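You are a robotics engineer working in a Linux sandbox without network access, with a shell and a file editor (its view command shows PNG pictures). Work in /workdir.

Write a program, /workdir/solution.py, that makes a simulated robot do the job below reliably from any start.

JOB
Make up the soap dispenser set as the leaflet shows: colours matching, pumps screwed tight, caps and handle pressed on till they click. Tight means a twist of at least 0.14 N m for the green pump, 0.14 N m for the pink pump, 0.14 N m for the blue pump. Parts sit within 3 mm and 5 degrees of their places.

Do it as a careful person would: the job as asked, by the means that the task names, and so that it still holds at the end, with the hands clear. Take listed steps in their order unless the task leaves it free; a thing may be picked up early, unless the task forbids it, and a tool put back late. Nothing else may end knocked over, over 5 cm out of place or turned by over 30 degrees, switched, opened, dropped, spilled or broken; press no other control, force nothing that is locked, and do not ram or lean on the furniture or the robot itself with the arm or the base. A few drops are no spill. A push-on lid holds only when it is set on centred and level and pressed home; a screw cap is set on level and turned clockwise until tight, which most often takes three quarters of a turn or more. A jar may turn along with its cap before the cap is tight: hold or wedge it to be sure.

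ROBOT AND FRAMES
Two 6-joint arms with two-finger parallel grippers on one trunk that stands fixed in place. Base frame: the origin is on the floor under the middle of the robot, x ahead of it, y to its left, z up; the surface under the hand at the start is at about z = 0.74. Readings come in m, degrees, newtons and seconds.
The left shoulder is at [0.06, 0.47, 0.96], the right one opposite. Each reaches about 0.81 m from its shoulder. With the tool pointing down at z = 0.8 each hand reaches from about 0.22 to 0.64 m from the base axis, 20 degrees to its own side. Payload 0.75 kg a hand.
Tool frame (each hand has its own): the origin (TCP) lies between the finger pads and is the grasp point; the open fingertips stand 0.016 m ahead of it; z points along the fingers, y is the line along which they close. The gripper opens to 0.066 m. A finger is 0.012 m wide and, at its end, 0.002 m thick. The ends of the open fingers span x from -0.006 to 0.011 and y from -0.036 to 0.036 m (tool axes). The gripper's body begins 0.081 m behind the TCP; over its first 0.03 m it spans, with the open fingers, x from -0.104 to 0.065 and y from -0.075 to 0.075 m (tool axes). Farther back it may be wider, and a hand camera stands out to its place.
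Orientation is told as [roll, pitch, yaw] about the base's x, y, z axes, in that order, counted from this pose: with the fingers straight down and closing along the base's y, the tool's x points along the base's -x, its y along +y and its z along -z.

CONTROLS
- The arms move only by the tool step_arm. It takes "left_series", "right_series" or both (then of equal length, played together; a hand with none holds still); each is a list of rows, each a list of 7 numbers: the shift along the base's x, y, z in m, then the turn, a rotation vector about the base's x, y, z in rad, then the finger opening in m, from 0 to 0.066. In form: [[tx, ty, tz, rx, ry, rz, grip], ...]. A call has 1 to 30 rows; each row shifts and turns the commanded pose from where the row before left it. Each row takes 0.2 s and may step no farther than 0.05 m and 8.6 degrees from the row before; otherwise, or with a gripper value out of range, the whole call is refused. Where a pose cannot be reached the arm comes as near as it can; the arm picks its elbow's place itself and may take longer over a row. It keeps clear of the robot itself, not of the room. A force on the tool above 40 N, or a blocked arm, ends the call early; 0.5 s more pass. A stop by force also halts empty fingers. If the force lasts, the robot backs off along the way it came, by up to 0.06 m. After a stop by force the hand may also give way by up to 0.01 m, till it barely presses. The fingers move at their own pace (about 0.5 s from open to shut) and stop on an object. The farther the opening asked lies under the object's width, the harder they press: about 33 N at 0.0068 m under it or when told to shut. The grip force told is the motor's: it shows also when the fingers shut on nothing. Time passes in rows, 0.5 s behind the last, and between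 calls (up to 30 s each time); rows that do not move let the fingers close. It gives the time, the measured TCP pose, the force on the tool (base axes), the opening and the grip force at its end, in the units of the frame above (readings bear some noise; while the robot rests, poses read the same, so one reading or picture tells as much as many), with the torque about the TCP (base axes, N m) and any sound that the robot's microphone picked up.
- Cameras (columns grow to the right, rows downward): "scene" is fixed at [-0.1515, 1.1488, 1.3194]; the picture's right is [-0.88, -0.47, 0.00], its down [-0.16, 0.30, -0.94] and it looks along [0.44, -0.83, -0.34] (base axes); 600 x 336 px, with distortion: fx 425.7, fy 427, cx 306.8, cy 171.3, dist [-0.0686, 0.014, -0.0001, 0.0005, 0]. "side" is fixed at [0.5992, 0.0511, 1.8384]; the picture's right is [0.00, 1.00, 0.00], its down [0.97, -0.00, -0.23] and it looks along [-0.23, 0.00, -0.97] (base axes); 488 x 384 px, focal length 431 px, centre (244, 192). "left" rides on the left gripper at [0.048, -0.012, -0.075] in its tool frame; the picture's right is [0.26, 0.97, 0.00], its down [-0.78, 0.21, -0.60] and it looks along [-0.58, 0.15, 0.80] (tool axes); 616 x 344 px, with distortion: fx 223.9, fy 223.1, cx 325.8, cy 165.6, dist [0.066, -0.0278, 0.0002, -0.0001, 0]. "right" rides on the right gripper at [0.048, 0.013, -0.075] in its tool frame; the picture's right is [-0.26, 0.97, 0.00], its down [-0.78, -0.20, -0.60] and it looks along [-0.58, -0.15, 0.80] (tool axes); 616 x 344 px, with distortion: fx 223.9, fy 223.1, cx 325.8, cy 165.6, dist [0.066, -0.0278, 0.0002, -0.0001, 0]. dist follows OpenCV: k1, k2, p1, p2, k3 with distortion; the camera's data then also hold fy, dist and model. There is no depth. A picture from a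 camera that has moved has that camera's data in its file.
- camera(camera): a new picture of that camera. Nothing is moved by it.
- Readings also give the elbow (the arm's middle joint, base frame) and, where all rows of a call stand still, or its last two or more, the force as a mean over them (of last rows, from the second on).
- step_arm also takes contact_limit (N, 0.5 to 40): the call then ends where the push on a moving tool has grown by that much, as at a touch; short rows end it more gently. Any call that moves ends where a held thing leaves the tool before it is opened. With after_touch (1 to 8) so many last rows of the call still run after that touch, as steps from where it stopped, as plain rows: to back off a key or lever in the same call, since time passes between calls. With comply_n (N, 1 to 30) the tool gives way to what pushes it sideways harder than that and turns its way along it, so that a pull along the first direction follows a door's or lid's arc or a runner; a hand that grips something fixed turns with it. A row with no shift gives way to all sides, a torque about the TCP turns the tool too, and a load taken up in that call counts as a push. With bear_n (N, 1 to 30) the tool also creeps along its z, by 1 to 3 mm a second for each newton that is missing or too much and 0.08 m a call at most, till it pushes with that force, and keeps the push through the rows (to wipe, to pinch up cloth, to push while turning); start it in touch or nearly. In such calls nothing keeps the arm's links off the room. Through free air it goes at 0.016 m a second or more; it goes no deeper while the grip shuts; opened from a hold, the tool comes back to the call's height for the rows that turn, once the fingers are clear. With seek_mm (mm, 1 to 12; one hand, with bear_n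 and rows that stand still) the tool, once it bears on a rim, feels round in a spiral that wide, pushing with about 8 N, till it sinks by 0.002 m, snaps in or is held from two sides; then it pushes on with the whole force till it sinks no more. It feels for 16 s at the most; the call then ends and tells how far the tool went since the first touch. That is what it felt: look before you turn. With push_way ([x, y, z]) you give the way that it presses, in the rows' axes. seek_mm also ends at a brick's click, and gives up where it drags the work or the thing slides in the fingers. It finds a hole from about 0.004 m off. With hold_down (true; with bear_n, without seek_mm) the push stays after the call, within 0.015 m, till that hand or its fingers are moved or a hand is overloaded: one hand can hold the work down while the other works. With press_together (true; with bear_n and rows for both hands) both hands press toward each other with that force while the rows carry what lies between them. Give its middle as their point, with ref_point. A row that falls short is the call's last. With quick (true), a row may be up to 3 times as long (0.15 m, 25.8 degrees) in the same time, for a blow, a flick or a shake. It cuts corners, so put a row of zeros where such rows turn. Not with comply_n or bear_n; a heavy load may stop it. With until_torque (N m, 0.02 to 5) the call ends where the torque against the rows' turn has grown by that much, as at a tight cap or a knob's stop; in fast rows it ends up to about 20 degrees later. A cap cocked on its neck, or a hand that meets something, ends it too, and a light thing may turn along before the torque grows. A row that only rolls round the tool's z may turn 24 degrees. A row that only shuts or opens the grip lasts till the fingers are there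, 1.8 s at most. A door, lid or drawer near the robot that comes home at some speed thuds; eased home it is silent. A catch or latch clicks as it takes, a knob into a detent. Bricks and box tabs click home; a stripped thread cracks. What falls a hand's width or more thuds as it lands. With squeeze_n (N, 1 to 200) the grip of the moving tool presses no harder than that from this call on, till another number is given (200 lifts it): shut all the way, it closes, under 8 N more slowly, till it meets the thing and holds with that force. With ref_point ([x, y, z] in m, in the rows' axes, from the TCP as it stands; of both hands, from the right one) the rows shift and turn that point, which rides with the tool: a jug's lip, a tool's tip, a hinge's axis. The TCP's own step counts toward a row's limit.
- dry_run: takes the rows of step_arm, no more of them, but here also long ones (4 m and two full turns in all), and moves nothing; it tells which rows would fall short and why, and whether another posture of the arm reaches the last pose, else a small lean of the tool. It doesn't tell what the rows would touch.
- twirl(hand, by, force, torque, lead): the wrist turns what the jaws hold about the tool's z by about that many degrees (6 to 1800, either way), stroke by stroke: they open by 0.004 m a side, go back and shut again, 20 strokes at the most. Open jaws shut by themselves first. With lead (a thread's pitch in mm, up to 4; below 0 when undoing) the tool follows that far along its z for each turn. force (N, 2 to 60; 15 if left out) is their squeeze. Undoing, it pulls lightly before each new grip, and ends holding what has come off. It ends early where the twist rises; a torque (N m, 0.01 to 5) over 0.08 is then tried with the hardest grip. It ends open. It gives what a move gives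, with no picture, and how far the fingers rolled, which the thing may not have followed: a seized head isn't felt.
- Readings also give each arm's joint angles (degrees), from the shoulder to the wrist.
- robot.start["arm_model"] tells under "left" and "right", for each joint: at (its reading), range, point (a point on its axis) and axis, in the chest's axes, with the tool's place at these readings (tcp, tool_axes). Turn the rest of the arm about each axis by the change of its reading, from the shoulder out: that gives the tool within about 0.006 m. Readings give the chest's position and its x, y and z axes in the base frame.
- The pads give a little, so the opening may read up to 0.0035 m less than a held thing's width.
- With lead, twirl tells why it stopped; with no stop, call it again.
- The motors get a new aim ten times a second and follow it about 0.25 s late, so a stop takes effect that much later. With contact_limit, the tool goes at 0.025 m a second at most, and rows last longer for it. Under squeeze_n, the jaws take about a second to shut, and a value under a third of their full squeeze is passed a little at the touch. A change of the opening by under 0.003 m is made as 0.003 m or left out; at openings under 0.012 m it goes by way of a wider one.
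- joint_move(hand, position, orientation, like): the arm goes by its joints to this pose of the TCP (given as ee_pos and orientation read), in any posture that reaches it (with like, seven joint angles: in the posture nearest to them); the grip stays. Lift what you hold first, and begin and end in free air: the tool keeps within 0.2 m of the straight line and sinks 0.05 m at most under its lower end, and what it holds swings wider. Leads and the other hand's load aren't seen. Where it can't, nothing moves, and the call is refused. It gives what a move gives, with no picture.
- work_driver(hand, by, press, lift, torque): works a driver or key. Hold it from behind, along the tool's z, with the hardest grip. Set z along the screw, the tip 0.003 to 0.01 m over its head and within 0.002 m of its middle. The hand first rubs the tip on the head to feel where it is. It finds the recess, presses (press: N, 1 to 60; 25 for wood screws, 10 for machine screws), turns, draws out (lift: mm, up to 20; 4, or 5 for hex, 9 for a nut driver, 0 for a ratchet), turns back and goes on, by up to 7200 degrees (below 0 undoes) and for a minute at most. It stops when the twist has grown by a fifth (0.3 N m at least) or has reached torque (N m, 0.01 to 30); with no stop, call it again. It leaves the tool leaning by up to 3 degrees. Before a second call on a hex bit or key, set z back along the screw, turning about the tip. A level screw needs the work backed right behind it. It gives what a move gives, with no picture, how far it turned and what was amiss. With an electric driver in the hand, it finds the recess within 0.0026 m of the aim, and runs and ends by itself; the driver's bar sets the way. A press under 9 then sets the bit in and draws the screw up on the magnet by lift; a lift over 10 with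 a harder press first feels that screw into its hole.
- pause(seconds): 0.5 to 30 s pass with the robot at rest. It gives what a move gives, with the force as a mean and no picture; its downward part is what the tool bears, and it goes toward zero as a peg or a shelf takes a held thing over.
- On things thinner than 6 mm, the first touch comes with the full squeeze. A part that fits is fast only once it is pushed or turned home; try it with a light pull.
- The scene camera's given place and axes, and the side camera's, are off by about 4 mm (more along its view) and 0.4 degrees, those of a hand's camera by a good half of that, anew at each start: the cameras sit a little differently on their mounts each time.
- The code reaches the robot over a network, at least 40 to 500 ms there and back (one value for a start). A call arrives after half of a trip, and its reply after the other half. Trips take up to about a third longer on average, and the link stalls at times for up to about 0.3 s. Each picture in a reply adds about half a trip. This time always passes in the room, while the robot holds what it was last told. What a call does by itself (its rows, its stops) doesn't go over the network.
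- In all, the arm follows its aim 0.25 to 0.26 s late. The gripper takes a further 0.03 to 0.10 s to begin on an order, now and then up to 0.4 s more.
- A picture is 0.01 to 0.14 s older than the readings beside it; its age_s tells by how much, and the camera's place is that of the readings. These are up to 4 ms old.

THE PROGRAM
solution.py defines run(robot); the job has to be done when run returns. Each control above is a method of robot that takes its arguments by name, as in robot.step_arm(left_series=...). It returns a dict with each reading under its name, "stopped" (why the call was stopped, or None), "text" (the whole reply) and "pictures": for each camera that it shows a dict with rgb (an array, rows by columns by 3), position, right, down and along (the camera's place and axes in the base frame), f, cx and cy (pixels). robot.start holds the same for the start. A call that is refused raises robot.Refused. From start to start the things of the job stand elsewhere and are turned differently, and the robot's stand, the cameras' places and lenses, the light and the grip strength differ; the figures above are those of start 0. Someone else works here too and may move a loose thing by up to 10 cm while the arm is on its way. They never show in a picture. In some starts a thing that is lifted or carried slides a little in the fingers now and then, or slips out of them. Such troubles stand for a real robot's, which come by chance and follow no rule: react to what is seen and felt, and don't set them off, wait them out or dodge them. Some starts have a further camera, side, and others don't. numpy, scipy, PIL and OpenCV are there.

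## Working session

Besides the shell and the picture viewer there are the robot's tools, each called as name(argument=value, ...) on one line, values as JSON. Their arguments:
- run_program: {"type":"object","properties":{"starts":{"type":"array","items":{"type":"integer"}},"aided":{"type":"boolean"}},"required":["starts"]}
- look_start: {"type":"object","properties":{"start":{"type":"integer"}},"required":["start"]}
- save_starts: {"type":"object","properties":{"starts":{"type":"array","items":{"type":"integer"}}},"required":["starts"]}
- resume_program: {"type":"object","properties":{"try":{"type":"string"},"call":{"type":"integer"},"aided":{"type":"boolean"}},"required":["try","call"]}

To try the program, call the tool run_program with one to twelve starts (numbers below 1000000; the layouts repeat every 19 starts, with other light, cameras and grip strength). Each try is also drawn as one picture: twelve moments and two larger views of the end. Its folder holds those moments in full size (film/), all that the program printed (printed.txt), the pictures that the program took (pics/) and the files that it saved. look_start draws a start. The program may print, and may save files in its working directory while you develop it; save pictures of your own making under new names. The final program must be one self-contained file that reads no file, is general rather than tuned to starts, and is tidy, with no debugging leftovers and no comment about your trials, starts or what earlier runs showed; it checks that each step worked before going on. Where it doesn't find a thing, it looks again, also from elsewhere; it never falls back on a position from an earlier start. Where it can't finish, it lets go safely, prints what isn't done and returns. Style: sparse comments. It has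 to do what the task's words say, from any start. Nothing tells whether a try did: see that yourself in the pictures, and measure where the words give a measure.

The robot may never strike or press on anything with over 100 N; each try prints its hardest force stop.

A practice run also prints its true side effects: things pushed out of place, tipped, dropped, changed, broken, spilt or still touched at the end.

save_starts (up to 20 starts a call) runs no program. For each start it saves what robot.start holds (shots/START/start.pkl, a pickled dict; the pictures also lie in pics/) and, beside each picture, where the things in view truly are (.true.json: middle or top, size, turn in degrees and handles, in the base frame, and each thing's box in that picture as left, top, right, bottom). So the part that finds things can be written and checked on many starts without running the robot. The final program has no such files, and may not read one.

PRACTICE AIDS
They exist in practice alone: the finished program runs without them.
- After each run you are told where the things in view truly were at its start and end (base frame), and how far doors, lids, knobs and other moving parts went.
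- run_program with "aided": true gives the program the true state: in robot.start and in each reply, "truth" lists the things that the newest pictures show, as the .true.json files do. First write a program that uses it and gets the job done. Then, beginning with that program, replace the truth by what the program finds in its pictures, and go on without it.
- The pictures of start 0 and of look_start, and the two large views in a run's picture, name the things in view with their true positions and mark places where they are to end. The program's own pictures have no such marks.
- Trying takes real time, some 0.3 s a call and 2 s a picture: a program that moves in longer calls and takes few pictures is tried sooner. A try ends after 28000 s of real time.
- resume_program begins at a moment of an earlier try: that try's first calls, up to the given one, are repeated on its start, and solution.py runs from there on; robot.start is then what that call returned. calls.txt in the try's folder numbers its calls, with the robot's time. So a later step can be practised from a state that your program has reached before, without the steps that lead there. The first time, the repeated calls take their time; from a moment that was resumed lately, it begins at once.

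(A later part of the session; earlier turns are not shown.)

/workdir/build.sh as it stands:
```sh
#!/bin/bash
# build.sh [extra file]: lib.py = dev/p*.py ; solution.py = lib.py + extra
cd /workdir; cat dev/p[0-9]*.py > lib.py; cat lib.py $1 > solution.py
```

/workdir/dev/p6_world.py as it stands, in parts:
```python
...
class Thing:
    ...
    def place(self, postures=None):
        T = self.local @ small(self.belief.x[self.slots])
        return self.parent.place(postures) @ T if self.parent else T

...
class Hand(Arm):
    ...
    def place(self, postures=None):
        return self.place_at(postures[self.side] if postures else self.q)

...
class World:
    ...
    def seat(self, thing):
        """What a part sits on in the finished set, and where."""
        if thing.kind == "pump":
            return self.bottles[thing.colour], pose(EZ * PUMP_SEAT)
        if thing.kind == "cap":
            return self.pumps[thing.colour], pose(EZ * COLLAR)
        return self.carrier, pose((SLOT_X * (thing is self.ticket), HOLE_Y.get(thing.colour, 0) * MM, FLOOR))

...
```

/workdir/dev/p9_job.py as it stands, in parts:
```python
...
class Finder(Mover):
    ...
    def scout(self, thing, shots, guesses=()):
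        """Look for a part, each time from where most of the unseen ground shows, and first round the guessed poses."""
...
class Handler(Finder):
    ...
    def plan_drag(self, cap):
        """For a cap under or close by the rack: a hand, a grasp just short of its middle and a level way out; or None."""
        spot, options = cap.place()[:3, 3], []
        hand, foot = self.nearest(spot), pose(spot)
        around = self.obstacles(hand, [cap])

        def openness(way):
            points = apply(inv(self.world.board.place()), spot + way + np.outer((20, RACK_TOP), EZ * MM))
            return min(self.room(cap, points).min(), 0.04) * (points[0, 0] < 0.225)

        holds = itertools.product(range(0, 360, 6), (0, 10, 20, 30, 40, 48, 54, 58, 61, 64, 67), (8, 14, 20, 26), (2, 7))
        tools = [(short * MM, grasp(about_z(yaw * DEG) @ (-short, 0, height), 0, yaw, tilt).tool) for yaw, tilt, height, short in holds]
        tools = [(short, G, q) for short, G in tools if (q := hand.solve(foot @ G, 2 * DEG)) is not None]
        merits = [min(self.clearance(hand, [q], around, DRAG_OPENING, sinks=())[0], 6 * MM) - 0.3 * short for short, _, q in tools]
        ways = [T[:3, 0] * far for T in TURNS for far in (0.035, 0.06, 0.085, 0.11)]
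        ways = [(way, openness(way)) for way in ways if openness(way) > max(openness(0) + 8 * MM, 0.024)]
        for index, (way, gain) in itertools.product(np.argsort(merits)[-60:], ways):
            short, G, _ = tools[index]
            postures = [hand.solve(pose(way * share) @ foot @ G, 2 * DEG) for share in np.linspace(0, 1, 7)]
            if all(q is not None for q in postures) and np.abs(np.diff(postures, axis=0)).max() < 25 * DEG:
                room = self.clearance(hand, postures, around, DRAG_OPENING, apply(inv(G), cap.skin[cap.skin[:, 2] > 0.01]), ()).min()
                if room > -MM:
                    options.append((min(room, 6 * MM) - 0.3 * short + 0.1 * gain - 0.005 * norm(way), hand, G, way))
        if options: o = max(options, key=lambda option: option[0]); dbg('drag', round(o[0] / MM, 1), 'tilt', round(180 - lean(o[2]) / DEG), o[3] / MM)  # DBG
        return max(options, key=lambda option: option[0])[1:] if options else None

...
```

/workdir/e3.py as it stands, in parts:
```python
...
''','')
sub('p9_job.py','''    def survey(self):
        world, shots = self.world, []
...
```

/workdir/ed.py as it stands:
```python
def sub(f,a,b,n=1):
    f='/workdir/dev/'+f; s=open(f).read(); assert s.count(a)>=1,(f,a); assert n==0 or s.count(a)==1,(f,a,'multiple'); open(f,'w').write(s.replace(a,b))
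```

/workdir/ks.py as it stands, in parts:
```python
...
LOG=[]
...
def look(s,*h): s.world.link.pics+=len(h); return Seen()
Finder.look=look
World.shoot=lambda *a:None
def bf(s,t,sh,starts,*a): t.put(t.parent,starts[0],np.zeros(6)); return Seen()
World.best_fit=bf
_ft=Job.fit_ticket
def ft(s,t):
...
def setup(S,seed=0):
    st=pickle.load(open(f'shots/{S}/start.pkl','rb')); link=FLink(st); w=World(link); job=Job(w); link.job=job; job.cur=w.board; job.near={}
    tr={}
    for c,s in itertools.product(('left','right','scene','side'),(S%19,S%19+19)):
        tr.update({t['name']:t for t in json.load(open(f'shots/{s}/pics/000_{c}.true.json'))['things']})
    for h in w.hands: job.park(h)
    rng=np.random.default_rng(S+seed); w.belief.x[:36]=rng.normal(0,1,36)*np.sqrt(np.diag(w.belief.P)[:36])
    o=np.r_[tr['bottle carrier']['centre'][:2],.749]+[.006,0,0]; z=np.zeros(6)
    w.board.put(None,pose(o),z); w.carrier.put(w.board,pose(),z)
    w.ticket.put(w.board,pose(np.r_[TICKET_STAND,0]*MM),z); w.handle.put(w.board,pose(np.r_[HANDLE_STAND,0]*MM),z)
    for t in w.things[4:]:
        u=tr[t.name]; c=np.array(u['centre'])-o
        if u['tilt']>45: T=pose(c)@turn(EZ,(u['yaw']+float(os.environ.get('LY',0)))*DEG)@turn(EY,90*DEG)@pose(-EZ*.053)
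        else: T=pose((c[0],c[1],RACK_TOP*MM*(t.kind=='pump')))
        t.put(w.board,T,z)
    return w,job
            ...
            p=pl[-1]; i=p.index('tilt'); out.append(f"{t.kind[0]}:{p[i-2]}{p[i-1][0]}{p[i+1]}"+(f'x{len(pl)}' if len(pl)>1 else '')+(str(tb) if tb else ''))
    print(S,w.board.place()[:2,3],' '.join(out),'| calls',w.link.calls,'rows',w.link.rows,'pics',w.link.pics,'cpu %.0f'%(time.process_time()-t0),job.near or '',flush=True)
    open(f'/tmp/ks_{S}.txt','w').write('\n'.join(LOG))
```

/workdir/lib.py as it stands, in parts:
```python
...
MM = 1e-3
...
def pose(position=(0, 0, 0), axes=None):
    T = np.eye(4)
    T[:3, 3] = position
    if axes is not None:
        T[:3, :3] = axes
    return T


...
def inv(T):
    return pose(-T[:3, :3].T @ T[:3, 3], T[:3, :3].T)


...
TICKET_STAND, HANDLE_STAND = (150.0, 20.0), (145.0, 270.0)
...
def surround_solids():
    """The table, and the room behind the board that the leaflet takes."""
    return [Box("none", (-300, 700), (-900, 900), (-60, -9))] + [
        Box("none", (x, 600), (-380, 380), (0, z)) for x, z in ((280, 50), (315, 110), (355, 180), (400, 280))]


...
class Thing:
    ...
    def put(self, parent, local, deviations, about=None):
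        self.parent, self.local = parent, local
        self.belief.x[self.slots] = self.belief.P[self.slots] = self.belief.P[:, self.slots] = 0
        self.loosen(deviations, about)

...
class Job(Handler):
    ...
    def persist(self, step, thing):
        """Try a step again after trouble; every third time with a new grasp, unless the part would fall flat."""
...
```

```bash
cd /workdir && cat dev/p7_move.py dev/p8_dbg.py; cat t56.py; cat dev/x4.py; cat ksall.sh
```

```text
# ---------------------------------------------------------------- moving

SIGHT = unit(np.array([-0.4, 0.0, 1.0]))
PINCH = np.array([0.8, 0.0, 11.0]) * MM
TRANSIT = 0.128  # this high over the board, a hand or its load passes over every loose part


def facing(yaw, tilt=0.0):
    """Tool axes with level jaws. A tilt above zero raises the fingers toward the heading yaw."""
    return about_z(yaw) @ about_y(-tilt) @ DOWN


def drawn_back(T, distance):
    """From where open jaws come to T: from above, or from behind if they are not level."""
    y, z = T[:3, 1], T[:3, 2]
    return pose(distance * (EZ if abs(y[2]) < 0.5 else unit(EZ - y[2] * y - abs(y[2]) * z))) @ T


def eased(count):
    return (1 - np.cos(np.pi * np.arange(1, count + 1) / count)) / 2


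class Mover:
    """Collision-free travel and fine positioning."""

    def __init__(self, world):
        self.world, self.random, self.surround = world, np.random.default_rng(0), []

    def other(self, hand):
        return next(other for other in self.world.hands if other is not hand)

    def nearest(self, point):
        return min(self.world.hands, key=lambda hand: norm(apply(hand.base(), hand.chain.shoulder) - point))

    def held(self, hand):
        return next((thing for thing in self.world.things if thing.parent is hand), None)

    def obstacles(self, hand, ignore=()):
        solids = [(solid, T) for thing, solid, T in self.world.placed() if thing.parent is not hand and thing not in ignore]
        return solids + self.surround

    def clearance(self, hand, postures, obstacles, width=None, cargo=None, sinks=(0,)):
        """Least distance for each posture to the obstacles, and to the other arm as lowered by each of sinks."""
        points = finger_points(hand.width if width is None else width)
        points = points if cargo is None else np.vstack([points, cargo])
        balls = np.array([hand.balls(q, points) for q in postures])
        centres, radii = balls[..., :3], balls[..., 3]
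        least = np.full(len(postures), 0.1)
        low, high = centres.min((0, 1)), centres.max((0, 1))
        for solid, T in obstacles:
            if norm(np.clip(T[:3, 3], low, high) - T[:3, 3]) < solid.reach + 0.09:
                least = np.minimum(least, (solid.distance((centres - T[:3, 3]) @ T[:3, :3]) - radii).min(1))
        other = self.other(hand)
        for sink in sinks:
            others = other.balls(other.q, finger_points(other.width)[::3])
            gaps = norm(centres[:, :, None] - others[:, :3] + EZ * sink) - radii[..., None] - others[:, 3]
            least = np.minimum(least, gaps.min((1, 2)) - 0.02)
        return least

    def route(self, hand, goal, wary):
        """Postures to pass through on the way to the goal, or None. The gap kept grows by wary with the way gone."""
        start, obstacles, thing = hand.q, self.obstacles(hand), self.held(hand)
        cargo = apply(inv(hand.place()) @ thing.place(), thing.skin) if thing else finger_points(hand.width)[:1]
        ends = [hand.place_at(q) for q in (start, goal)]
        at_ends = self.clearance(hand, [start, goal], obstacles, cargo=cargo)

        def free(*stations):
            path = np.vstack([np.linspace(a, b, int(self.length(a, b) / 0.015) + 2) for a, b in zip(stations, stations[1:])])
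            need = np.min([room - 2 * MM + wary * self.length(path, q) for room, q in zip(at_ends, (start, goal))], 0)
            return (self.clearance(hand, path, obstacles, cargo=cargo) > np.minimum(need, 0.004 + 0.18 * wary)).all()

        vias = []
        if self.world.board.known and norm((ends[0] - ends[1])[:2, 3]) > 0.04:
            lowest = [apply(T, cargo)[:, 2].min() - self.world.board.place()[2, 3] for T in ends]
            vias = [self.above(hand, T, TRANSIT - low) for T, low in zip(ends, lowest) if low < TRANSIT - 0.01]
            vias = [q for q in vias if q is not None]
        if free(start, *vias, goal):
            return vias + [goal]
        trees = [[[start]], [[goal]]]
        for attempt in range(300):
            end, size = attempt % 2, self.random.uniform(0.2, min(0.4 + attempt / 25, 1.5))
            branch = trees[end][self.random.integers(len(trees[end])) * (attempt > 40)]
            T = hand.place_at(branch[-1])
            ways = np.array([EZ, -T[:3, 2], unit((hand.chain.shoulder - T[:3, 3]) * (1, 1, 0)) / 2])
            shift = 0.2 * self.random.dirichlet((0.7, 0.5, 0.5)) @ ways + self.random.normal(0, 0.035 * size, 3) * (1, 1, 0)
            via = hand.solve(pose(size * shift) @ T, 3 * DEG)
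            if via is not None and free(branch[-1], via):
                trees[end].append(branch + [via])
                for far in sorted(trees[1 - end], key=lambda far: self.length(far[-1], via))[:2] + trees[1 - end][2:][-1:]:
                    if free(via, far[-1]):
                        return (branch + [via] + far[::-1])[::1 - 2 * end][1:]
        return None

    @staticmethod
    def above(hand, T, height):
        """The posture that lifts the tool straight up from T by as much of the height as the arm can."""
        postures = (hand.solve(raised(T, height * share), 6 * DEG * share) for share in (1, 0.75, 0.5, 0.25))
        return next((q for q in postures if q is not None), None)

    @staticmethod
    def within_reach(hand, T):
        """T, with the hand leaning in about its fingertips if the arm would be at full stretch."""
        axis = unit(np.cross(T[:3, 3] - hand.chain.shoulder, EZ))
        for angle in np.arange(40) * 0.5 * DEG:
            leaning = nudge(T @ pose(PINCH), np.r_[0, 0, 0, axis * angle]) @ pose(-PINCH)
            q = hand.solve(leaning)
            if q is not None and q[2] - hand.chain.crook > 20 * DEG:
                return leaning
        return T

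    @staticmethod
    def length(a, b):
        return norm((a - b) * (0.5, 0.45, 0.35, 0.3, 0.3, 0.2))

    def travel(self, hand, T, opening=None):
        goal = hand.solve(T)
        stations = None if goal is None else self.route(hand, goal, 0.1) or self.route(hand, goal, 0.02)
        if stations is None:
            raise Trouble(f"the {hand.side} hand finds no free way")
        path = [hand.q]
        for q in stations:
            if self.length(path[-1], q) > MM:
                path += list(path[-1] + np.outer(eased(int(self.length(path[-1], q) / 0.03) + 2), q - path[-1]))
        if not hand.follow(path[1:], rest=2, opening=opening):
            raise Trouble(f"the {hand.side} hand was stopped on its way")
        dbg('travel', hand.side, len(stations), len(path), T[:3, 3] / MM, between(T, hand.place()) / spread(1, 1))  # DBG

    def line(self, hand, T, step=0.008, touching=False, **options):
        """Straight to T; tells whether the move ran to its end."""
        start = hand.place_at(hand.goal if touching else hand.q)
        twist = between(start, T)
        count = int(max(norm(twist[:3]), norm(twist[3:]) * 0.1) / step) + 1
        path = [hand.solve(nudge(start, twist * share)) for share in np.arange(1, count + 1) / count]
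        if any(q is None for q in path) or np.abs(np.diff([hand.q] + path, axis=0)).max() > 40 * DEG:
            raise Trouble(f"out of the {hand.side} hand's reach")
        return hand.follow(path, touching, **options)

    def correct(self, hand, T, point, tolerance):
        """One step toward T, judged at a point in tool axes. The big joints reverse only if it pays."""
        q, now = hand.q, hand.place()
        weight = np.r_[np.min(tolerance) / tolerance * np.ones(2), 0.8, 0.055, 0.055, 0.08]
        J = weight[:, None] * adjoint(pose(-now[:3, :3] @ point)) @ hand.chain.jacobian(q + hand.belief.x[hand.joint_slots])
        miss, options = weight * between(now @ pose(point), T @ pose(point)), []
        for used in itertools.product((0, 1), repeat=3):
            step = np.linalg.lstsq(J * (used + (1, 1, 1)), miss, rcond=0.01)[0]
            reversing = step * hand.lag < -1e-8
            options.append((norm(np.r_[J @ step - miss, 0.02 * step, reversing[:3] * (0.5 * MM, 1.8 * MM, 1.2 * MM)]), step))
        return hand.follow([q + min(options, key=lambda option: option[0])[1]])

    def settle(self, hand, T, tolerance, point, tries=8):
        """Come down to T in ever smaller steps, till a point in tool axes is within the tolerance in x and y."""
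        for _ in range(tries):
            miss = between(hand.place() @ pose(point), T @ pose(point))
            dbg('   settle', (miss / spread(1, 1)).round(1))  # DBG
            low = -max(np.min(tolerance), MM) < miss[2] < 2.5 * MM
            if low and norm(miss[:2] / tolerance) < 1 and norm(miss[3:]) < 1.5 * DEG:
                return
            if miss[2] < -3 * MM and hand.reading("wrist_force")[2] > 11:
                hand.relax()
                self.line(hand, raised(hand.place(), 0.02))
                raise Trouble(f"something is in the {hand.side} hand's way")
            short = raised(T, 0.25 * max(0, -miss[2] - 3 * MM))
            if norm(miss[:3]) > 15 * MM or norm(miss[3:]) > 4 * DEG:
                self.line(hand, short)
            else:
                self.correct(hand, short, point, tolerance)
        dbg('   settle', (between(hand.place() @ pose(point), T @ pose(point)) / spread(1, 1)).round(1))  # DBG

    def gaze(self, hand, target, distance, yaw, tilt=0.0):
        """The tool pose from which the hand's camera sees the target just beyond the fingertips."""
        axes = facing(yaw, tilt)
        return pose(target - axes @ (hand.mount[:3, 3] + distance * SIGHT), axes)

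    def park(self, hand):
        self.travel(hand, pose((0.3, hand.sign * 0.5, 1.1), facing(0)))
def dbg_fit(world, shots, seen):  # DBG
    n = world.link.calls  # DBG
    dbg('fit', n, [s.hand.side[0] for s in shots], ' '.join(f"{''.join(w[:2] for w in t.name.split()) if t.colour in COLOURS else t.name[:4]}:{b}/{a}" for t, (a, b) in seen.items() if a > 4))  # DBG
    for i, s in enumerate(shots):  # DBG
        v, cam = s.view, s.camera  # DBG
        e = Edges(v, cam, world.placed(s.postures)); e.measure(v, cam, 3)  # DBG
        im = cv2.resize(np.clip(v.raw[:, :, ::-1] * 120 / np.percentile(v.raw, 80), 0, 255).astype(np.uint8), None, fx=2, fy=2, interpolation=cv2.INTER_CUBIC)  # DBG
        for u, f, d in zip(v.project(cam, e.point) * 2 + .5, e.found, e.shift / e.per_pixel):  # DBG
            cv2.circle(im, (int(round(u[0])), int(round(u[1]))), 1, (0, 0, 255) if not f else (0, 255, 255) if abs(d) < 1.2 else (255, 0, 255), -1)  # DBG
        os.makedirs('ov', exist_ok=True); cv2.imwrite(f'ov/{s.number:04d}{s.hand.side[0]}.jpg', im, [1, 88])  # DBG
def dbg_truth(world, *things):  # DBG
    tr = world.link.__dict__.setdefault('tr', {})  # DBG
    if 'bottle carrier' not in tr: return  # DBG
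    o = world.link.__dict__.setdefault('origin', np.r_[tr['bottle carrier']['centre'][:2], .749] + [.006, 0, 0])  # DBG
    for t in things:  # DBG
        u = tr.get({'ticket': 'price ticket', 'handle': 'carrying handle', 'carrier': 'bottle carrier'}.get(t.name, t.name))  # DBG
        if u and t.known:  # DBG
            T = inv(world.board.place()) @ t.place(); c = apply(T, np.array({'bottle': (0, 0, 53), 'cap': (0, 0, 18.5), 'pump': (0, 0, -14), 'ticket': (0, 0, 21), 'handle': (0, 0, 94.5), 'carrier': (-6, 0, 17)}[t.kind]) * MM)  # DBG
            dbg('  truth', t.name, 'true', (u['centre'] - o) / MM, 'tilt', u.get('tilt'), 'yaw', u.get('yaw'), 'est-true', ((c - u['centre'] + o) / MM).round(1), 'lean %.1f' % (lean(T) / DEG))  # DBG
def dbg_save(job, name):  # DBG
    import types  # DBG
    link = job.world.link; robot, link.robot = link.robot, None  # DBG
    class Pk(pickle.Pickler):  # DBG
        def persistent_id(self, o): return o.__name__ if isinstance(o, type) and globals().get(o.__name__) is o and o.__name__ != 'Rotation' else None  # DBG
    link.read.pop('pictures', None); Pk(open(f'ck_{link.calls}.pkl', 'wb')).dump(job); link.robot = robot  # DBG
    dbg('CHECKPOINT', name, link.calls, 'time', link.read['time'], time.strftime('%H:%M:%S'))  # DBG
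def dbg_load(robot, path):  # DBG
    class Un(pickle.Unpickler):  # DBG
        def persistent_load(self, n): return globals()[n]  # DBG
    job = Un(open('/workdir/runs/' + path, 'rb')).load(); job.world.link.robot = robot  # DBG
    return job  # DBG
def dbg_rel(world, pump):  # DBG
    t = {t['name']: t for t in world.link.read.get('truth') or []}; p, b = t.get(pump.name), t.get(pump.colour + ' bottle')  # DBG
    return f"[rel {(p['yaw'] - b['yaw']) % 360:.0f} dz {(p['centre'][2] - b['centre'][2]) / MM:.0f} label {(b['yaw'] + 270) % 360 - 180:.0f} tilt {b.get('tilt')} nozzle err {wrap(heading(pump.place()) - (p['yaw'] + 90) * DEG) / DEG:.0f}]" if p and b else ''  # DBG
# t56.py S...: plans for a cap under the rack
from ks import *
for S in map(int,sys.argv[1:]):
    w,job=setup(S,0)
    for th in [*w.bottles.values(),*w.pumps.values(),w.caps['green'],w.caps['blue']]: th.put(*w.seat(th),np.zeros(6))
    th=w.caps['pink']; parent,seat=w.seat(th); goals=[parent.place()@seat@T for T in TURNS]; print(S,w.board.place()[:2,3])
    for y in (-200,-275,-350):
        row=[]
        for x in range(80,161,10):
            th.put(w.board,pose((x*MM,y*MM,0)),np.zeros(6)); s='  - '
            for job.attempt in range(2):
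                g=next(iter(job.grasps(th,th.place())),None)
                if g: s='%3d%s'%(180-lean(g[3].tool)/DEG,g[2].side[0]); break
            row.append(s)
        print('  ',y,*row,flush=True)

def run(robot):
    job = dbg_load(robot, '032_start85/ck_308.pkl'); w = job.world
    w.link.read.update(robot.start); w.link.calls = 340
    for h in w.hands: h.goal = h.q; h.opening = min(h.width, OPEN)
    w.lay(w.handle, pose(np.array([0, 260, 0]) * MM) @ turn(EZ, -90 * DEG) @ pose(-EX * w.handle.skin[:, 2].max() / 2) @ RESTS['handle'][0][0], 3); w.handle.forget()
    pump = w.pumps['blue']; b, seat = w.seat(pump); pump.put(b, raised(seat, THREAD), spread(1, 1))
    job.taken_from[pump] = pump.place()
    job.persist(job.fit_pump, pump)
#!/bin/bash
cd /workdir; ./build.sh; export OMP_NUM_THREADS=1 OPENBLAS_NUM_THREADS=1
timeout 560 python3 ks.py 0 1 2 3 4 5 6 7 8 9 > /tmp/a.txt 2>&1 &
timeout 560 python3 ks.py 10 11 12 13 14 15 16 17 18 > /tmp/b.txt 2>&1; wait; cat /tmp/a.txt /tmp/b.txt | sed 's/np.float64//g'
```

```bash
cd /workdir && cat dev/p4_parts.py dev/p2_arm.py; diff <(cat dev_038/p7_move.py) dev/p7_move.py; cat t57.py
```

```text
# ---------------------------------------------------------------- the set
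# The board's frame lies on its surface under the carrier's middle hole, x away from the pocket.

COLOURS = ("green", "pink", "blue")
ROUND = ("bottle", "pump", "cap")
HOLE_Y = {"green": 58.0, "pink": 0.0, "blue": -58.0}
LEG_Y, ROD = 98.0, 6.0
RACK_X, RACK_Y, RACK_TOP = 110.0, (-200.0, -275.0, -350.0), 88.0
TICKET_STAND, HANDLE_STAND = (150.0, 20.0), (145.0, 270.0)
FLOOR, PUMP_SEAT, COLLAR, THREAD = 6 * MM, 92.7 * MM, 16.8 * MM, 5.5 * MM
SLOT_X, SLOT_DEPTH, HOLE_DEPTH = -37.8 * MM, 14 * MM, 28 * MM


def board_solids():
    solids = [Box("board", (-105, 255), (-450, 450), (-9, 0)),
              Box("wood", (80, 140), (-390, -160), (80, RACK_TOP)),
              Box("wood", (80, 140), (-390, -380), (0, 80)),
              Box("wood", (80, 140), (-170, -160), (0, 80))]
    (tx, ty), (hx, hy) = TICKET_STAND, HANDLE_STAND
    for s in (1, -1):
        solids += [Box("wood", (tx + s * 2, tx + s * 9.5), (ty - 25, ty + 25), (0, 8)),
                   Box("wood", (hx - 13.3, hx + 13.3), (hy + s * (LEG_Y - 13.3), hy + s * (LEG_Y + 13.3)), (0, 30))]
    return solids


def surround_solids():
    """The table, and the room behind the board that the leaflet takes."""
    return [Box("none", (-300, 700), (-900, 900), (-60, -9))] + [
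        Box("none", (x, 600), (-380, 380), (0, z)) for x, z in ((280, 50), (315, 110), (355, 180), (400, 280))]


def carrier_solids():
    solids = [Box("wood", (-44.8, 32.8), (-107.7, 107.7), (0.5, 6)),
              Box("wood", (-32.8, 32.8), (-90.8, 90.8), (6, 34)),
              Box("wood", (-42.5, -32), (-38, 38), (6, 20))]
    solids += [Cone("hole", (0, y, 33.9), (0, y, 34.05), 25.4) for y in HOLE_Y.values()]
    return solids + [Box("wood", (-7.1, 7.1), (s * 90, s * 105), (6, 34)) for s in (1, -1)]


def bottle_solids(colour):
    return [Cone(colour, 0.5, 3, 23, 24.7), Cone(colour, 3, 85, 24.7), Cone(colour, 85, 90, 24.7, 22.7),
            Cone(colour, 90, 93, 22.7, 17), Cone(colour, 93, 106, 16.8), Cone("hole", 105.9, 106.05, 14)]


def pump_solids(colour):
    """The origin is in the middle of the collar's lower rim; the nozzle points along -x."""
    return [Cone(colour, 0, 16.8, 20.3), Cone(colour, 16.8, 24, 16, 15.4), Cone("white", 24, 40, 6),
            Cone("white", 40, 49.5, 10.5), Box("white", (-14.5, -8), (-4.5, 4.5), (42, 48.5), traced=False),
            Cone("grey", -16, 0, 11, traced=False), Cone("grey", -30, -16, 3, 11, traced=False),
            Cone("grey", -77, -30, 2.5, traced=False)]


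def cap_solids(colour):
    return [Cone(colour, 0.3, 34.2, 17.8), Cone(colour, 34.2, 37, 17.8, 15), Cone("hole", 0.25, 0.4, 16.2)]


def ticket_solids():
    return [Box("ticket", (-1.5, 1.5), (-34.8, 34.8), (0.3, 42))]


def handle_solids():
    solids = [Cone("wood", (0, -44, 180.5), (0, 44, 180.5), 8.8)]
    for s in (1, -1):
        solids += [Cone("steel", (0, s * 44, 180.5), (0, s * 86, 180.5), 3),
                   Cone("steel", (0, s * 86, 180.5), (0, s * LEG_Y, 167), 4, traced=False),
                   Cone("steel", (0, s * LEG_Y, 0), (0, s * LEG_Y, 167), 3)]
    return solids


def resting(height, tilt, headings):
    return pose(EZ * height * MM, about_y(tilt * DEG)), np.array(headings) * DEG


# The ways in which a part can rest on a flat surface, with the headings at which each is looked for.
RESTS = {"bottle": [resting(25, 90, range(0, 360, 15)), resting(0, 0, [0])],
         "cap": [resting(18, 90, range(0, 360, 30)), resting(0, 0, [0]), resting(37, 180, [0])],
         "pump": [resting(20.3, 90, range(0, 360, 15)), resting(19.8, 77, range(0, 360, 15))],
         "handle": [resting(3, 88.2, range(0, 360, 6))],
         "carrier": [resting(0, 0, range(-42, 43, 6))],
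         "ticket": []}

# One finger in tool axes, y counted from the pad: three convex pieces, and three straight edges.
FINGER = [np.array(piece) * MM for piece in (
    [(8, -0.3, 15), (-0.6, -0.3, 15), (8.3, 1.7, 17.3), (-0.6, 1.7, 17), (-24.3, 6.1, -51), (-26, 7, -62),
     (-26, 27, -62), (18.4, 21.4, -31), (18.4, 4, -31), (15, 27, -62)],
    [(15 + 11.5 * np.cos(a), y, -50 + 12 * np.sin(a)) for a in np.linspace(-1.5, 1.5, 7) for y in (6, 16.5, 27)],
    [(x, y, z) for x in (-24, 18.5) for y in (7, 27) for z in (-57, -76)])]
FINGER_EDGES = [((8.02, -0.26, 14.87), (-0.57, -0.34, 14.81), np.linspace(0.25, 0.75, 4)),
                ((-0.57, -0.34, 14.81), (-24.22, 6.09, -51.29), np.linspace(0.05, 0.85, 24)),
                ((8.32, 1.61, 17.31), (18.42, 21.39, -31.38), np.linspace(0.05, 0.7, 16))]
# The gripper's body, its cameras and the wrist as balls: x, y, z, radius.
PALM = np.array([(x, y, -76, 4) for x in (-18, 18) for y in range(-72, 73, 12)] + [(0, y, -96, 23) for y in range(-54, 55, 18)]
                + [(46, y, -92, 22) for y in (-16, 16)] + [(x, y, -116, 24) for x in (-84, -52) for y in (-10, 10)]
                + [(0, 0, z, 46) for z in (-135, -170, -205)]) * MM
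PLINTH = Box("none", (-500, 150), (-700, 700), (0, 860), traced=False)


def finger_pieces(width):
    return [(piece + EY * width / 2) * (1, side, 1) for piece in FINGER for side in (1, -1)]


def finger_points(width):
    """Points along the fingers' long edges, their backs and their knuckles."""
    edges = [np.linspace(FINGER[0][i], FINGER[0][j], 7) for i, j in ((0, 8), (1, 4), (2, 7), (3, 6))]
    points = np.vstack(edges + [(edges[2] + edges[3]) / 2, FINGER[1][2:9:3], FINGER[1][9:]])
    return np.vstack([(points + EY * width / 2) * (1, side, 1) for side in (1, -1)])


class Link:
    """The line to the robot; keeps the newest readings and counts the clicks heard."""

    def __init__(self, robot):
        self.robot, self.clicks = robot, 0
        self.read = dict(robot.start)
        self.calls = 0  # DBG
        pickle.dump((0, 'start', {}, dict(robot.start)), open('trace.pkl', 'ab'))  # DBG

    def call(self, name, **arguments):
        try:
            reply = getattr(self.robot, name)(**arguments)
        except self.robot.Refused as refusal:
            raise Trouble(f"{name} was refused: {refusal}")
        self.read.update(reply)
        self.clicks += any(word in str(reply.get("heard")) for word in ("snap", "click"))
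        self.calls += 1  # DBG
        extra = [l for l in reply['text'].split('\n') if not l.startswith(('time', 'left_', 'right_', 'chest', 'left j', 'right j', 'taken', 'stops so')) and 'torque grew' not in l]  # DBG
        self.__dict__.setdefault('tr', {}).update({t['name']: t for t in reply.get('truth') or []} if name == 'camera' else {})  # DBG
        if extra: dbg('   !', self.calls, extra)  # DBG
        pickle.dump((self.calls, name, arguments, reply), open('trace.pkl', 'ab'))  # DBG
        return reply


class Arm:
    """Moves one arm through joint angles, leading each joint by its friction lag and its sag."""

    def __init__(self, link, side):
        self.link, self.side = link, side
        chest = pose(link.read["chest position"], np.array(link.read["chest axes"]).T)
        self.chain = Chain(link.read["arm_model"][side], chest)
        self.opening = OPEN
        self.lag, self.load, self.moved = np.zeros(6), np.zeros(6), np.ones(6)
        self.goal = self.q

    def reading(self, name):
        return np.array(self.link.read[f"{self.side}_{name}"], float)

    @property
    def width(self):
        return float(self.reading("width"))

    @property
    def q(self):
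        q = self.reading("joint angles")[JOINTS] * DEG
        if self.side == "left":
            q[[0, 3, 5]] *= -1
        J = self.chain.jacobian(q)[:3]
        miss = self.reading("ee_pos") - self.chain.forward(q)[:3, 3]
        return q + J.T @ np.linalg.solve(J @ J.T + 1e-3 * np.eye(3), miss)

    def aim(self, q):
        return self.chain.forward(q + self.lag + self.load - SAG_RATE * self.chain.gravity(q))

    def follow(self, path, touching=False, force=(0, 0, 0), rest=1, opening=None, lead=True, **options):
        """Go through the path while the push rises or falls to force; then rest, and set the opening.

        In free air the path starts from the readings, which takes out the last miss. In touch it
        starts from the last goal, so that a blocked hand does not press ever harder."""
        q = self.goal if touching else self.q
        self.lag -= (1 - 0.6 * self.moved) * (q - self.goal)
        aims, self.moved = [self.aim(q)], np.zeros(6)
        for index, target in enumerate(path):
            share = np.clip((target - q) / (0.1 * DEG), -1, 1)
            friction = lead * (LAG + LAG_RATE * np.abs(self.chain.gravity(target)))
            self.lag += share ** 2 * (np.sign(share) * friction - self.lag)
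            self.moved += share ** 2 * (1 - self.moved)
            self.load += (np.asarray(force) @ self.chain.jacobian(target)[:3] / STIFFNESS - self.load) / (len(path) - index)
            aims.append(self.aim(target))
            q = target
        self.goal, rows = q, []
        for A, B in zip(aims, aims[1:]):
            step = between(A, B)
            size = max(norm(step[:3]) / 0.049, norm(step[3:]) / (8.5 * DEG))
            parts = int(size / 3 if options.get("quick") else size) + 1
            rows += [[*map(float, step / parts), float(self.opening)]] * parts
        self.opening = opening or self.opening
        rows += [[0.0] * 6 + [float(self.opening)]] * rest
        for first in range(0, len(rows), 30):
            if self.link.call("step_arm", **{f"{self.side}_series": rows[first:first + 30]}, **options)["stopped"]:
                self.goal, self.lag, self.load = self.q, np.zeros(6), np.zeros(6)
                return False
        return True

    def spin(self, angle, step, touching=False, **options):
        """Turn the last joint alone; angles above zero run clockwise as seen from above."""
        start = self.goal if touching else self.q
        path = np.linspace(start, start + np.eye(6)[5] * angle, int(abs(angle) / step) + 2)[1:]
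        return self.follow(path, touching, quick=bool(step > 8 * DEG), **options)

    def rub(self, point, shift, radius):
        """Work a point in tool axes along a star, mostly from the wrist; the star's middle lies shift from the goal."""
        J = adjoint(pose(-self.chain.forward(self.goal)[:3, :3] @ point)) @ self.chain.jacobian(self.goal)
        middle = self.goal + np.linalg.lstsq(J * spread(1, 0.01)[:, None] / MM, np.r_[shift, 0, 0, 0], rcond=0.02)[0]
        shares = np.square([1, 0.3, 0.5, 2, 2, 0])[:, None] * J[:3].T
        stroke = radius * shares @ np.linalg.inv(J[:3] @ shares + np.diag([1e-3, 1e-3, 0.03])) + DRAG * (J[:3] / STIFFNESS).T
        tips = [self.goal] + [middle + stroke @ about_z(k * 157.5 * DEG)[:, 0] for k in range(9)] + [middle]
        self.follow(np.vstack([np.linspace(a, b, 3)[1:] for a, b in zip(tips, tips[1:])]), True)

    def push(self, newtons):
        self.follow([self.q] * 3, force=-EZ * newtons)

    def relax(self):
        """Take the push off without moving."""
        self.follow([self.q] * 2, True, lead=False)

    def grip(self, opening):
        self.opening = float(np.clip(opening, 0, OPEN))
        self.link.call("step_arm", **{f"{self.side}_series": [[0.0] * 6 + [self.opening]] * 3})
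5d4
< SURROUND = surround_solids()
30c29
<         self.world, self.random = world, np.random.default_rng(0)
---
>         self.world, self.random, self.surround = world, np.random.default_rng(0), []
42d40
<         board = self.world.board
44c42
<         return solids + [(solid, board.place() @ solid.place) for solid in SURROUND if board.known]
---
>         return solids + self.surround
# t57.py S...: level approach to a cap under the rack
from ks import *
for S in map(int,sys.argv[1:]):
    w,job=setup(S,0); hand=w.hands[1]
    for th in [*w.bottles.values(),*w.pumps.values(),w.caps['green'],w.caps['blue']]: th.put(*w.seat(th),np.zeros(6))
    th=w.caps['pink']; print(S,w.board.place()[:2,3],hand.chain.low/DEG,hand.chain.high/DEG)
    for y in (-195,-275,-355):
        row=[]
        for x in (80,110,130,140,150,160):
            th.put(w.board,pose((x*MM,y*MM,0)),np.zeros(6)); now=th.place(); around=job.obstacles(hand,[th]); best=(-99,0,0,0)
            for yaw,tilt,h in itertools.product([*range(-60,61,10),*range(120,241,15)],(10,20,30,40,48,54,58,61,64,67),(8,14,20,26)):
                T=now@pose(about_z(yaw*DEG)[:,0]*-5*MM)@grasp((0,0,h),35.6,yaw,tilt).tool; back=-unit(T[:3,2]*(1,1,0))
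                qs=[hand.solve(pose(back*d)@T,2*DEG) for d in (0,.03,.06,.1)[:4 if abs(yaw)<90 else 2]]
                if any(q is None for q in qs) or np.abs(np.diff(qs,axis=0)).max()>40*DEG: continue
                best=max(best,(round(min(job.clearance(hand,qs,around,.05,sinks=()).min()/MM,12)),yaw,tilt,h))
            row.append('%3d(%4d,%2d,%2d)'%best)
        print('  ',y,*row,flush=True)
```

```bash
cd /workdir && python3 - <<'E'
s=open('ks.py').read()
s=s.replace("    w.ticket.put(w.board,pose(np.r_[TICKET_STAND,0]*MM),z);","    job.surround=[(s, w.board.place()@s.place) for s in surround_solids()]\n    w.ticket.put(w.board,pose(np.r_[TICKET_STAND,0]*MM),z);",1)
s=s.replace("Finder.look=look\n","Finder.look=look\nFinder.check_board=lambda s:None\ndef scout(s,t,sh,guesses=()): t.put(s.world.board,inv(s.world.board.place())@guesses[0],np.zeros(6))\nFinder.scout=scout\n",1)
open('ks.py','w').write(s)
E
./build.sh; cat > t58.py <<'E'
# t58.py S x,y ...: dry run of the cap step with the cap near the rack
from ks import *
S=int(sys.argv[1])
for xy in sys.argv[2:]:
    x,y=map(float,xy.split(','))
    w,job=setup(S,0); LOG.clear(); t0=time.process_time()
    for th in [*w.bottles.values(),*w.pumps.values(),w.caps['green']]: th.put(*w.seat(th),np.zeros(6))
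    th=w.caps['pink']; th.put(w.board,pose((x*MM,y*MM,0)),np.zeros(6)); job.cur=th
    try: job.persist(job.fit_cap,th); r='ok'
    except Trouble as e: r='FAIL %s'%e
    print(S,xy,r,'cpu %.0f'%(time.process_time()-t0),[l[:60] for l in LOG if l.startswith(('drag ','plan','TROUBLE'))][:8],job.near,flush=True)
E
export OMP_NUM_THREADS=1; time timeout 550 python3 t58.py 17 141,-208 141,-275 110,-275 | sed 's/np.float64//g'
```

```text
17 141,-208 FAIL no hand can bring the pink cap to its place cpu 108 ['TROUBLE 2 no hand can bring the pink cap to its place', 'TROUBLE 2 no hand can bring the pink cap to its place', 'TROUBLE 2 no hand can bring the pink cap to its place', 'TROUBLE 2 no hand can bring the pink cap to its place', 'TROUBLE 2 no hand can bring the pink cap to its place', 'TROUBLE 2 no hand can bring the pink cap to its place', 'TROUBLE 2 no hand can bring the pink cap to its place', 'TROUBLE 2 no hand can bring the pink cap to its place'] {}
17 141,-275 ok cpu 13 ['drag 2.4 tilt 0 [ 42.43 -42.43   0.  ]', 'plan pink cap 124 right tilt 38 '] {('pink cap', ('board', 'r', 'line', 'settle')): (-0.7), ('pink cap', ('board', 'r', 'line', 'drag')): (-0.7), ('pink cap', ('board', 'r', 'correct', 'settle')): (1.0)}
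17 110,-275 ok cpu 16 ['drag 5.2 tilt 58 [-77.78 -77.78   0.  ]', 'plan pink cap 43 right tilt 30 '] {}
real	2m18.601s
user	2m18.260s
sys	0m0.303s
```

```bash
cd /workdir && ls runs/038_start207 runs/038_start207/film | head -40; cat runs/038_start207/printed.txt; python3 -c "
from ks import *
w,job=setup(17,0)
print(w.board.place()[:3,3])
for t in w.things: print(t.name,(inv(w.board.place())@t.place())[:3,3]/MM)
"
```

```text
runs/038_start207:
calls.txt
film
film.png
pics
printed.txt
solution.py

runs/038_start207/film:
00_0s.png
01_41s.png
02_83s.png
03_128s.png
04_170s.png
05_249s.png
06_310s.png
07_433s.png
08_546s.png
09_762s.png
10_899s.png
11_1028s.png
Stopped: no hand can bring the pink cap to its place. Not done: pink cap, blue cap, ticket, handle.
[0.41 0.08 0.75]
board [0. 0. 0.]
carrier [0. 0. 0.]
ticket [150.  20.   0.]
handle [145. 270.   0.]
green bottle [ 76. 282.   0.]
pink bottle [ 84. 184.   0.]
blue bottle [ -0. 169.   0.]
green pump [ 110. -200.   88.]
pink pump [ 110. -275.   88.]
blue pump [ 110. -350.   88.]
green cap [ -64. -406.    0.]
pink cap [ 225. -246.    0.]
blue cap [  32. -260.    0.]
```

View /workdir/runs/038_start207/film.png

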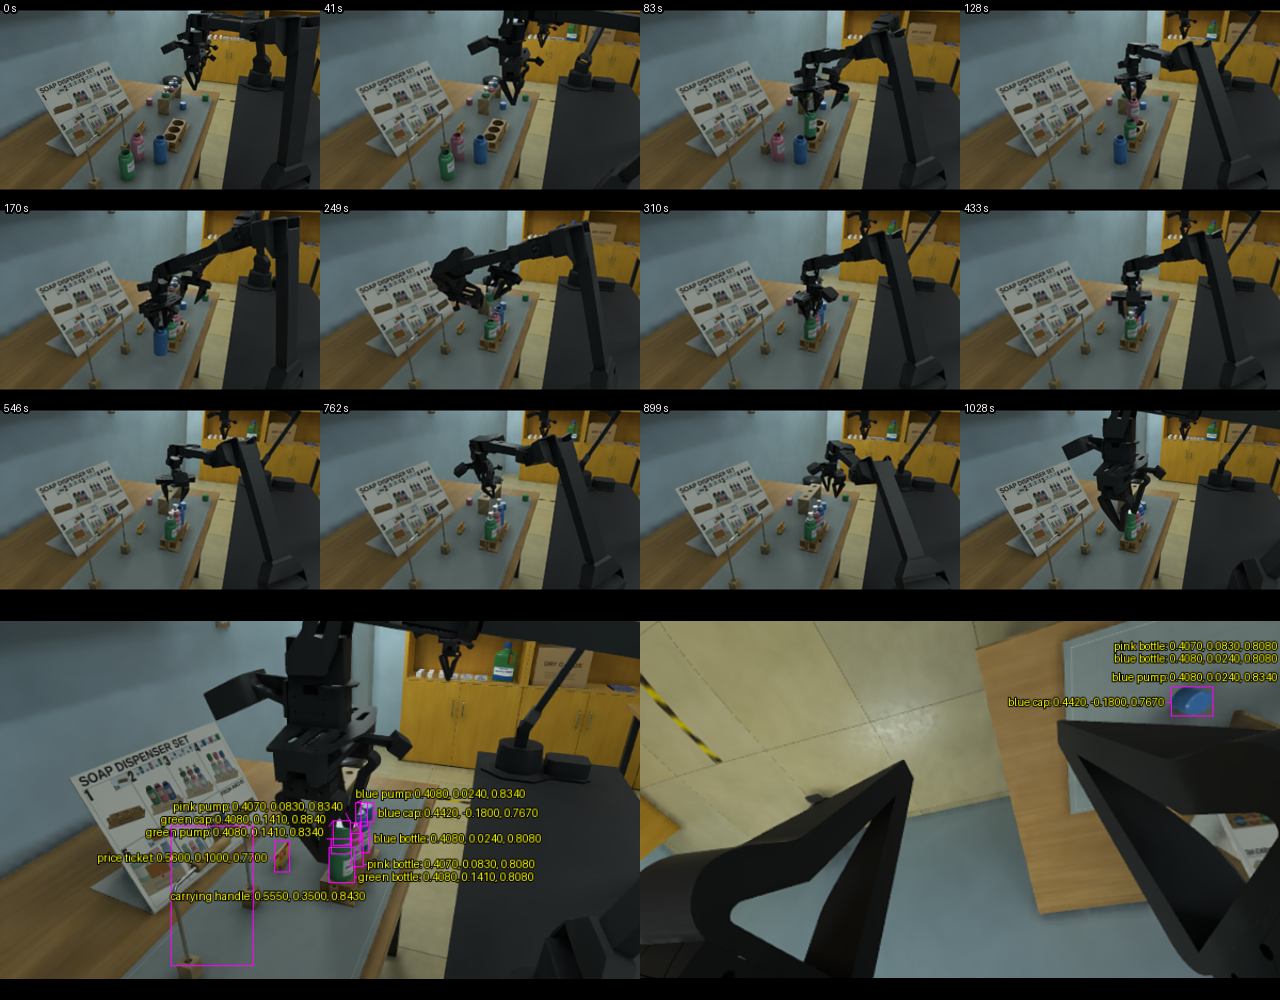

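```bash
cd /workdir && cat > t59.py <<'E'
# t59.py S: map of drag plans
from ks import *
S=int(sys.argv[1])
w,job=setup(S,0)
for th in [*w.bottles.values(),*w.pumps.values(),w.caps['green'],w.caps['blue']]: th.put(*w.seat(th),np.zeros(6))
th=w.caps['pink']; print(S,w.board.place()[:2,3]); job.attempt=int(sys.argv[2])
for y in (-192,-210,-275,-345):
    row=[]
    for x in (85,110,130,140,150,165):
        th.put(w.board,pose((x*MM,y*MM,0)),np.zeros(6)); LOG.clear()
        r=job.plan_drag(th)
        row.append('%4s/%2s/%4d,%4d'%(*LOG[-1].split()[1:4:2],*(r[2][:2]/MM)) if r else '        -        ')
    print('  ',y,*row,flush=True)
E
python3 - <<'E'
from ed import sub
sub('p9_job.py',"if room > -MM:","if room > -(1 + self.attempt) * MM:")
E
./build.sh; export OMP_NUM_THREADS=1; (timeout 550 python3 t59.py 17 8 > /tmp/a.txt &  timeout 550 python3 t59.py 1 8 > /tmp/b.txt; wait); cat /tmp/a.txt /tmp/b.txt
```

```text
17 [0.41 0.08]
   -192  7.3/58/ -57,  15  1.2/61/ -85,   0  0.7/64/-110,   0 -0.0/10/  42, -42  0.6/30/  28,-106  0.8/20/  15, -57
   -210  9.1/67/ -51,  29  9.0/67/ -82,  21  4.9/61/-106,  28  2.9/64/-110,   0  1.7/67/-110,   0  1.2/30/  17, -30
   -275  9.1/54/ -51,  29  9.0/54/ -73,  42  8.7/64/ -95,  54  6.4/61/-106,  28  2.9/64/-110,   0  9.1/ 0/  17, -30
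   -345  9.1/48/ -51,  29  9.0/67/ -73,  42  3.4/61/ -95,  54  2.9/67/-110,   0  6.6/10/  30, -51  9.2/10/  17, -30
1 [ 0.36 -0.07]
   -192  5.8/40/ -57,  15  0.9/30/  85,   0  1.5/20/  60,   0  5.2/20/  42, -42  9.2/20/  30, -17  9.2/10/  35,   0
   -210  9.1/61/ -51,  29  7.9/61/ -82,  21  2.5/64/ -82,  21  7.7/30/  28,-106  9.2/20/  30, -17  9.2/20/  17,  30
   -275  9.1/48/ -51,  29  9.0/61/ -73,  42  6.4/61/ -95,  54  8.3/30/  30, -17  9.2/20/  35,   0  9.2/20/  35,   0
   -345  9.1/61/ -51,  29  8.7/61/ -77,  77  1.7/64/ -77,  77  6.3/30/  35,   0  9.2/30/  30,  17  9.2/30/  17, -30
```

```bash
cd /workdir && export OMP_NUM_THREADS=1; (timeout 550 python3 t58.py 17 141,-208 | sed 's/np.float64//g' & timeout 500 python3 ks.py 6 | sed 's/np.float64//g'; wait)
```

```text
6 [ 0.41 -0.12] b:31l22 b:51l45x4 b:79l52 p:24r5 p:15r0 p:15r0 c:15r5 c:3r0 c:3r0 t:32r15 h:146l90 | calls 397 rows 3562 pics 59 cpu 42 {('pink bottle', ('board', 'handle', 'l', 'line', 'set_down')): (0.1), ('pink bottle', ('board', 'handle', 'l', 'relax', 'release')): (0.1)}
17 141,-208 ok cpu 49 ['TROUBLE 2 no hand can bring the pink cap to its place', 'TROUBLE 2 no hand can bring the pink cap to its place', 'drag 0.7 tilt 0 [ 42.5  -73.61   0.  ]', 'plan pink cap 32 right tilt 6 ', 'plan pink cap 15 left tilt 18 ', 'plan pink cap 27 right tilt 6 ', 'plan pink cap 17 left tilt 18 '] {('pink cap', ('board', 'r', 'travel', 'visit')): (-3.0), ('pink cap', ('board', 'r', 'line', 'settle')): (-2.3), ('pink cap', ('board', 'r', 'line', 'drag')): (-2.3), ('pink cap', ('board', 'r', 'line', 'withdraw')): (-3.5)}
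```

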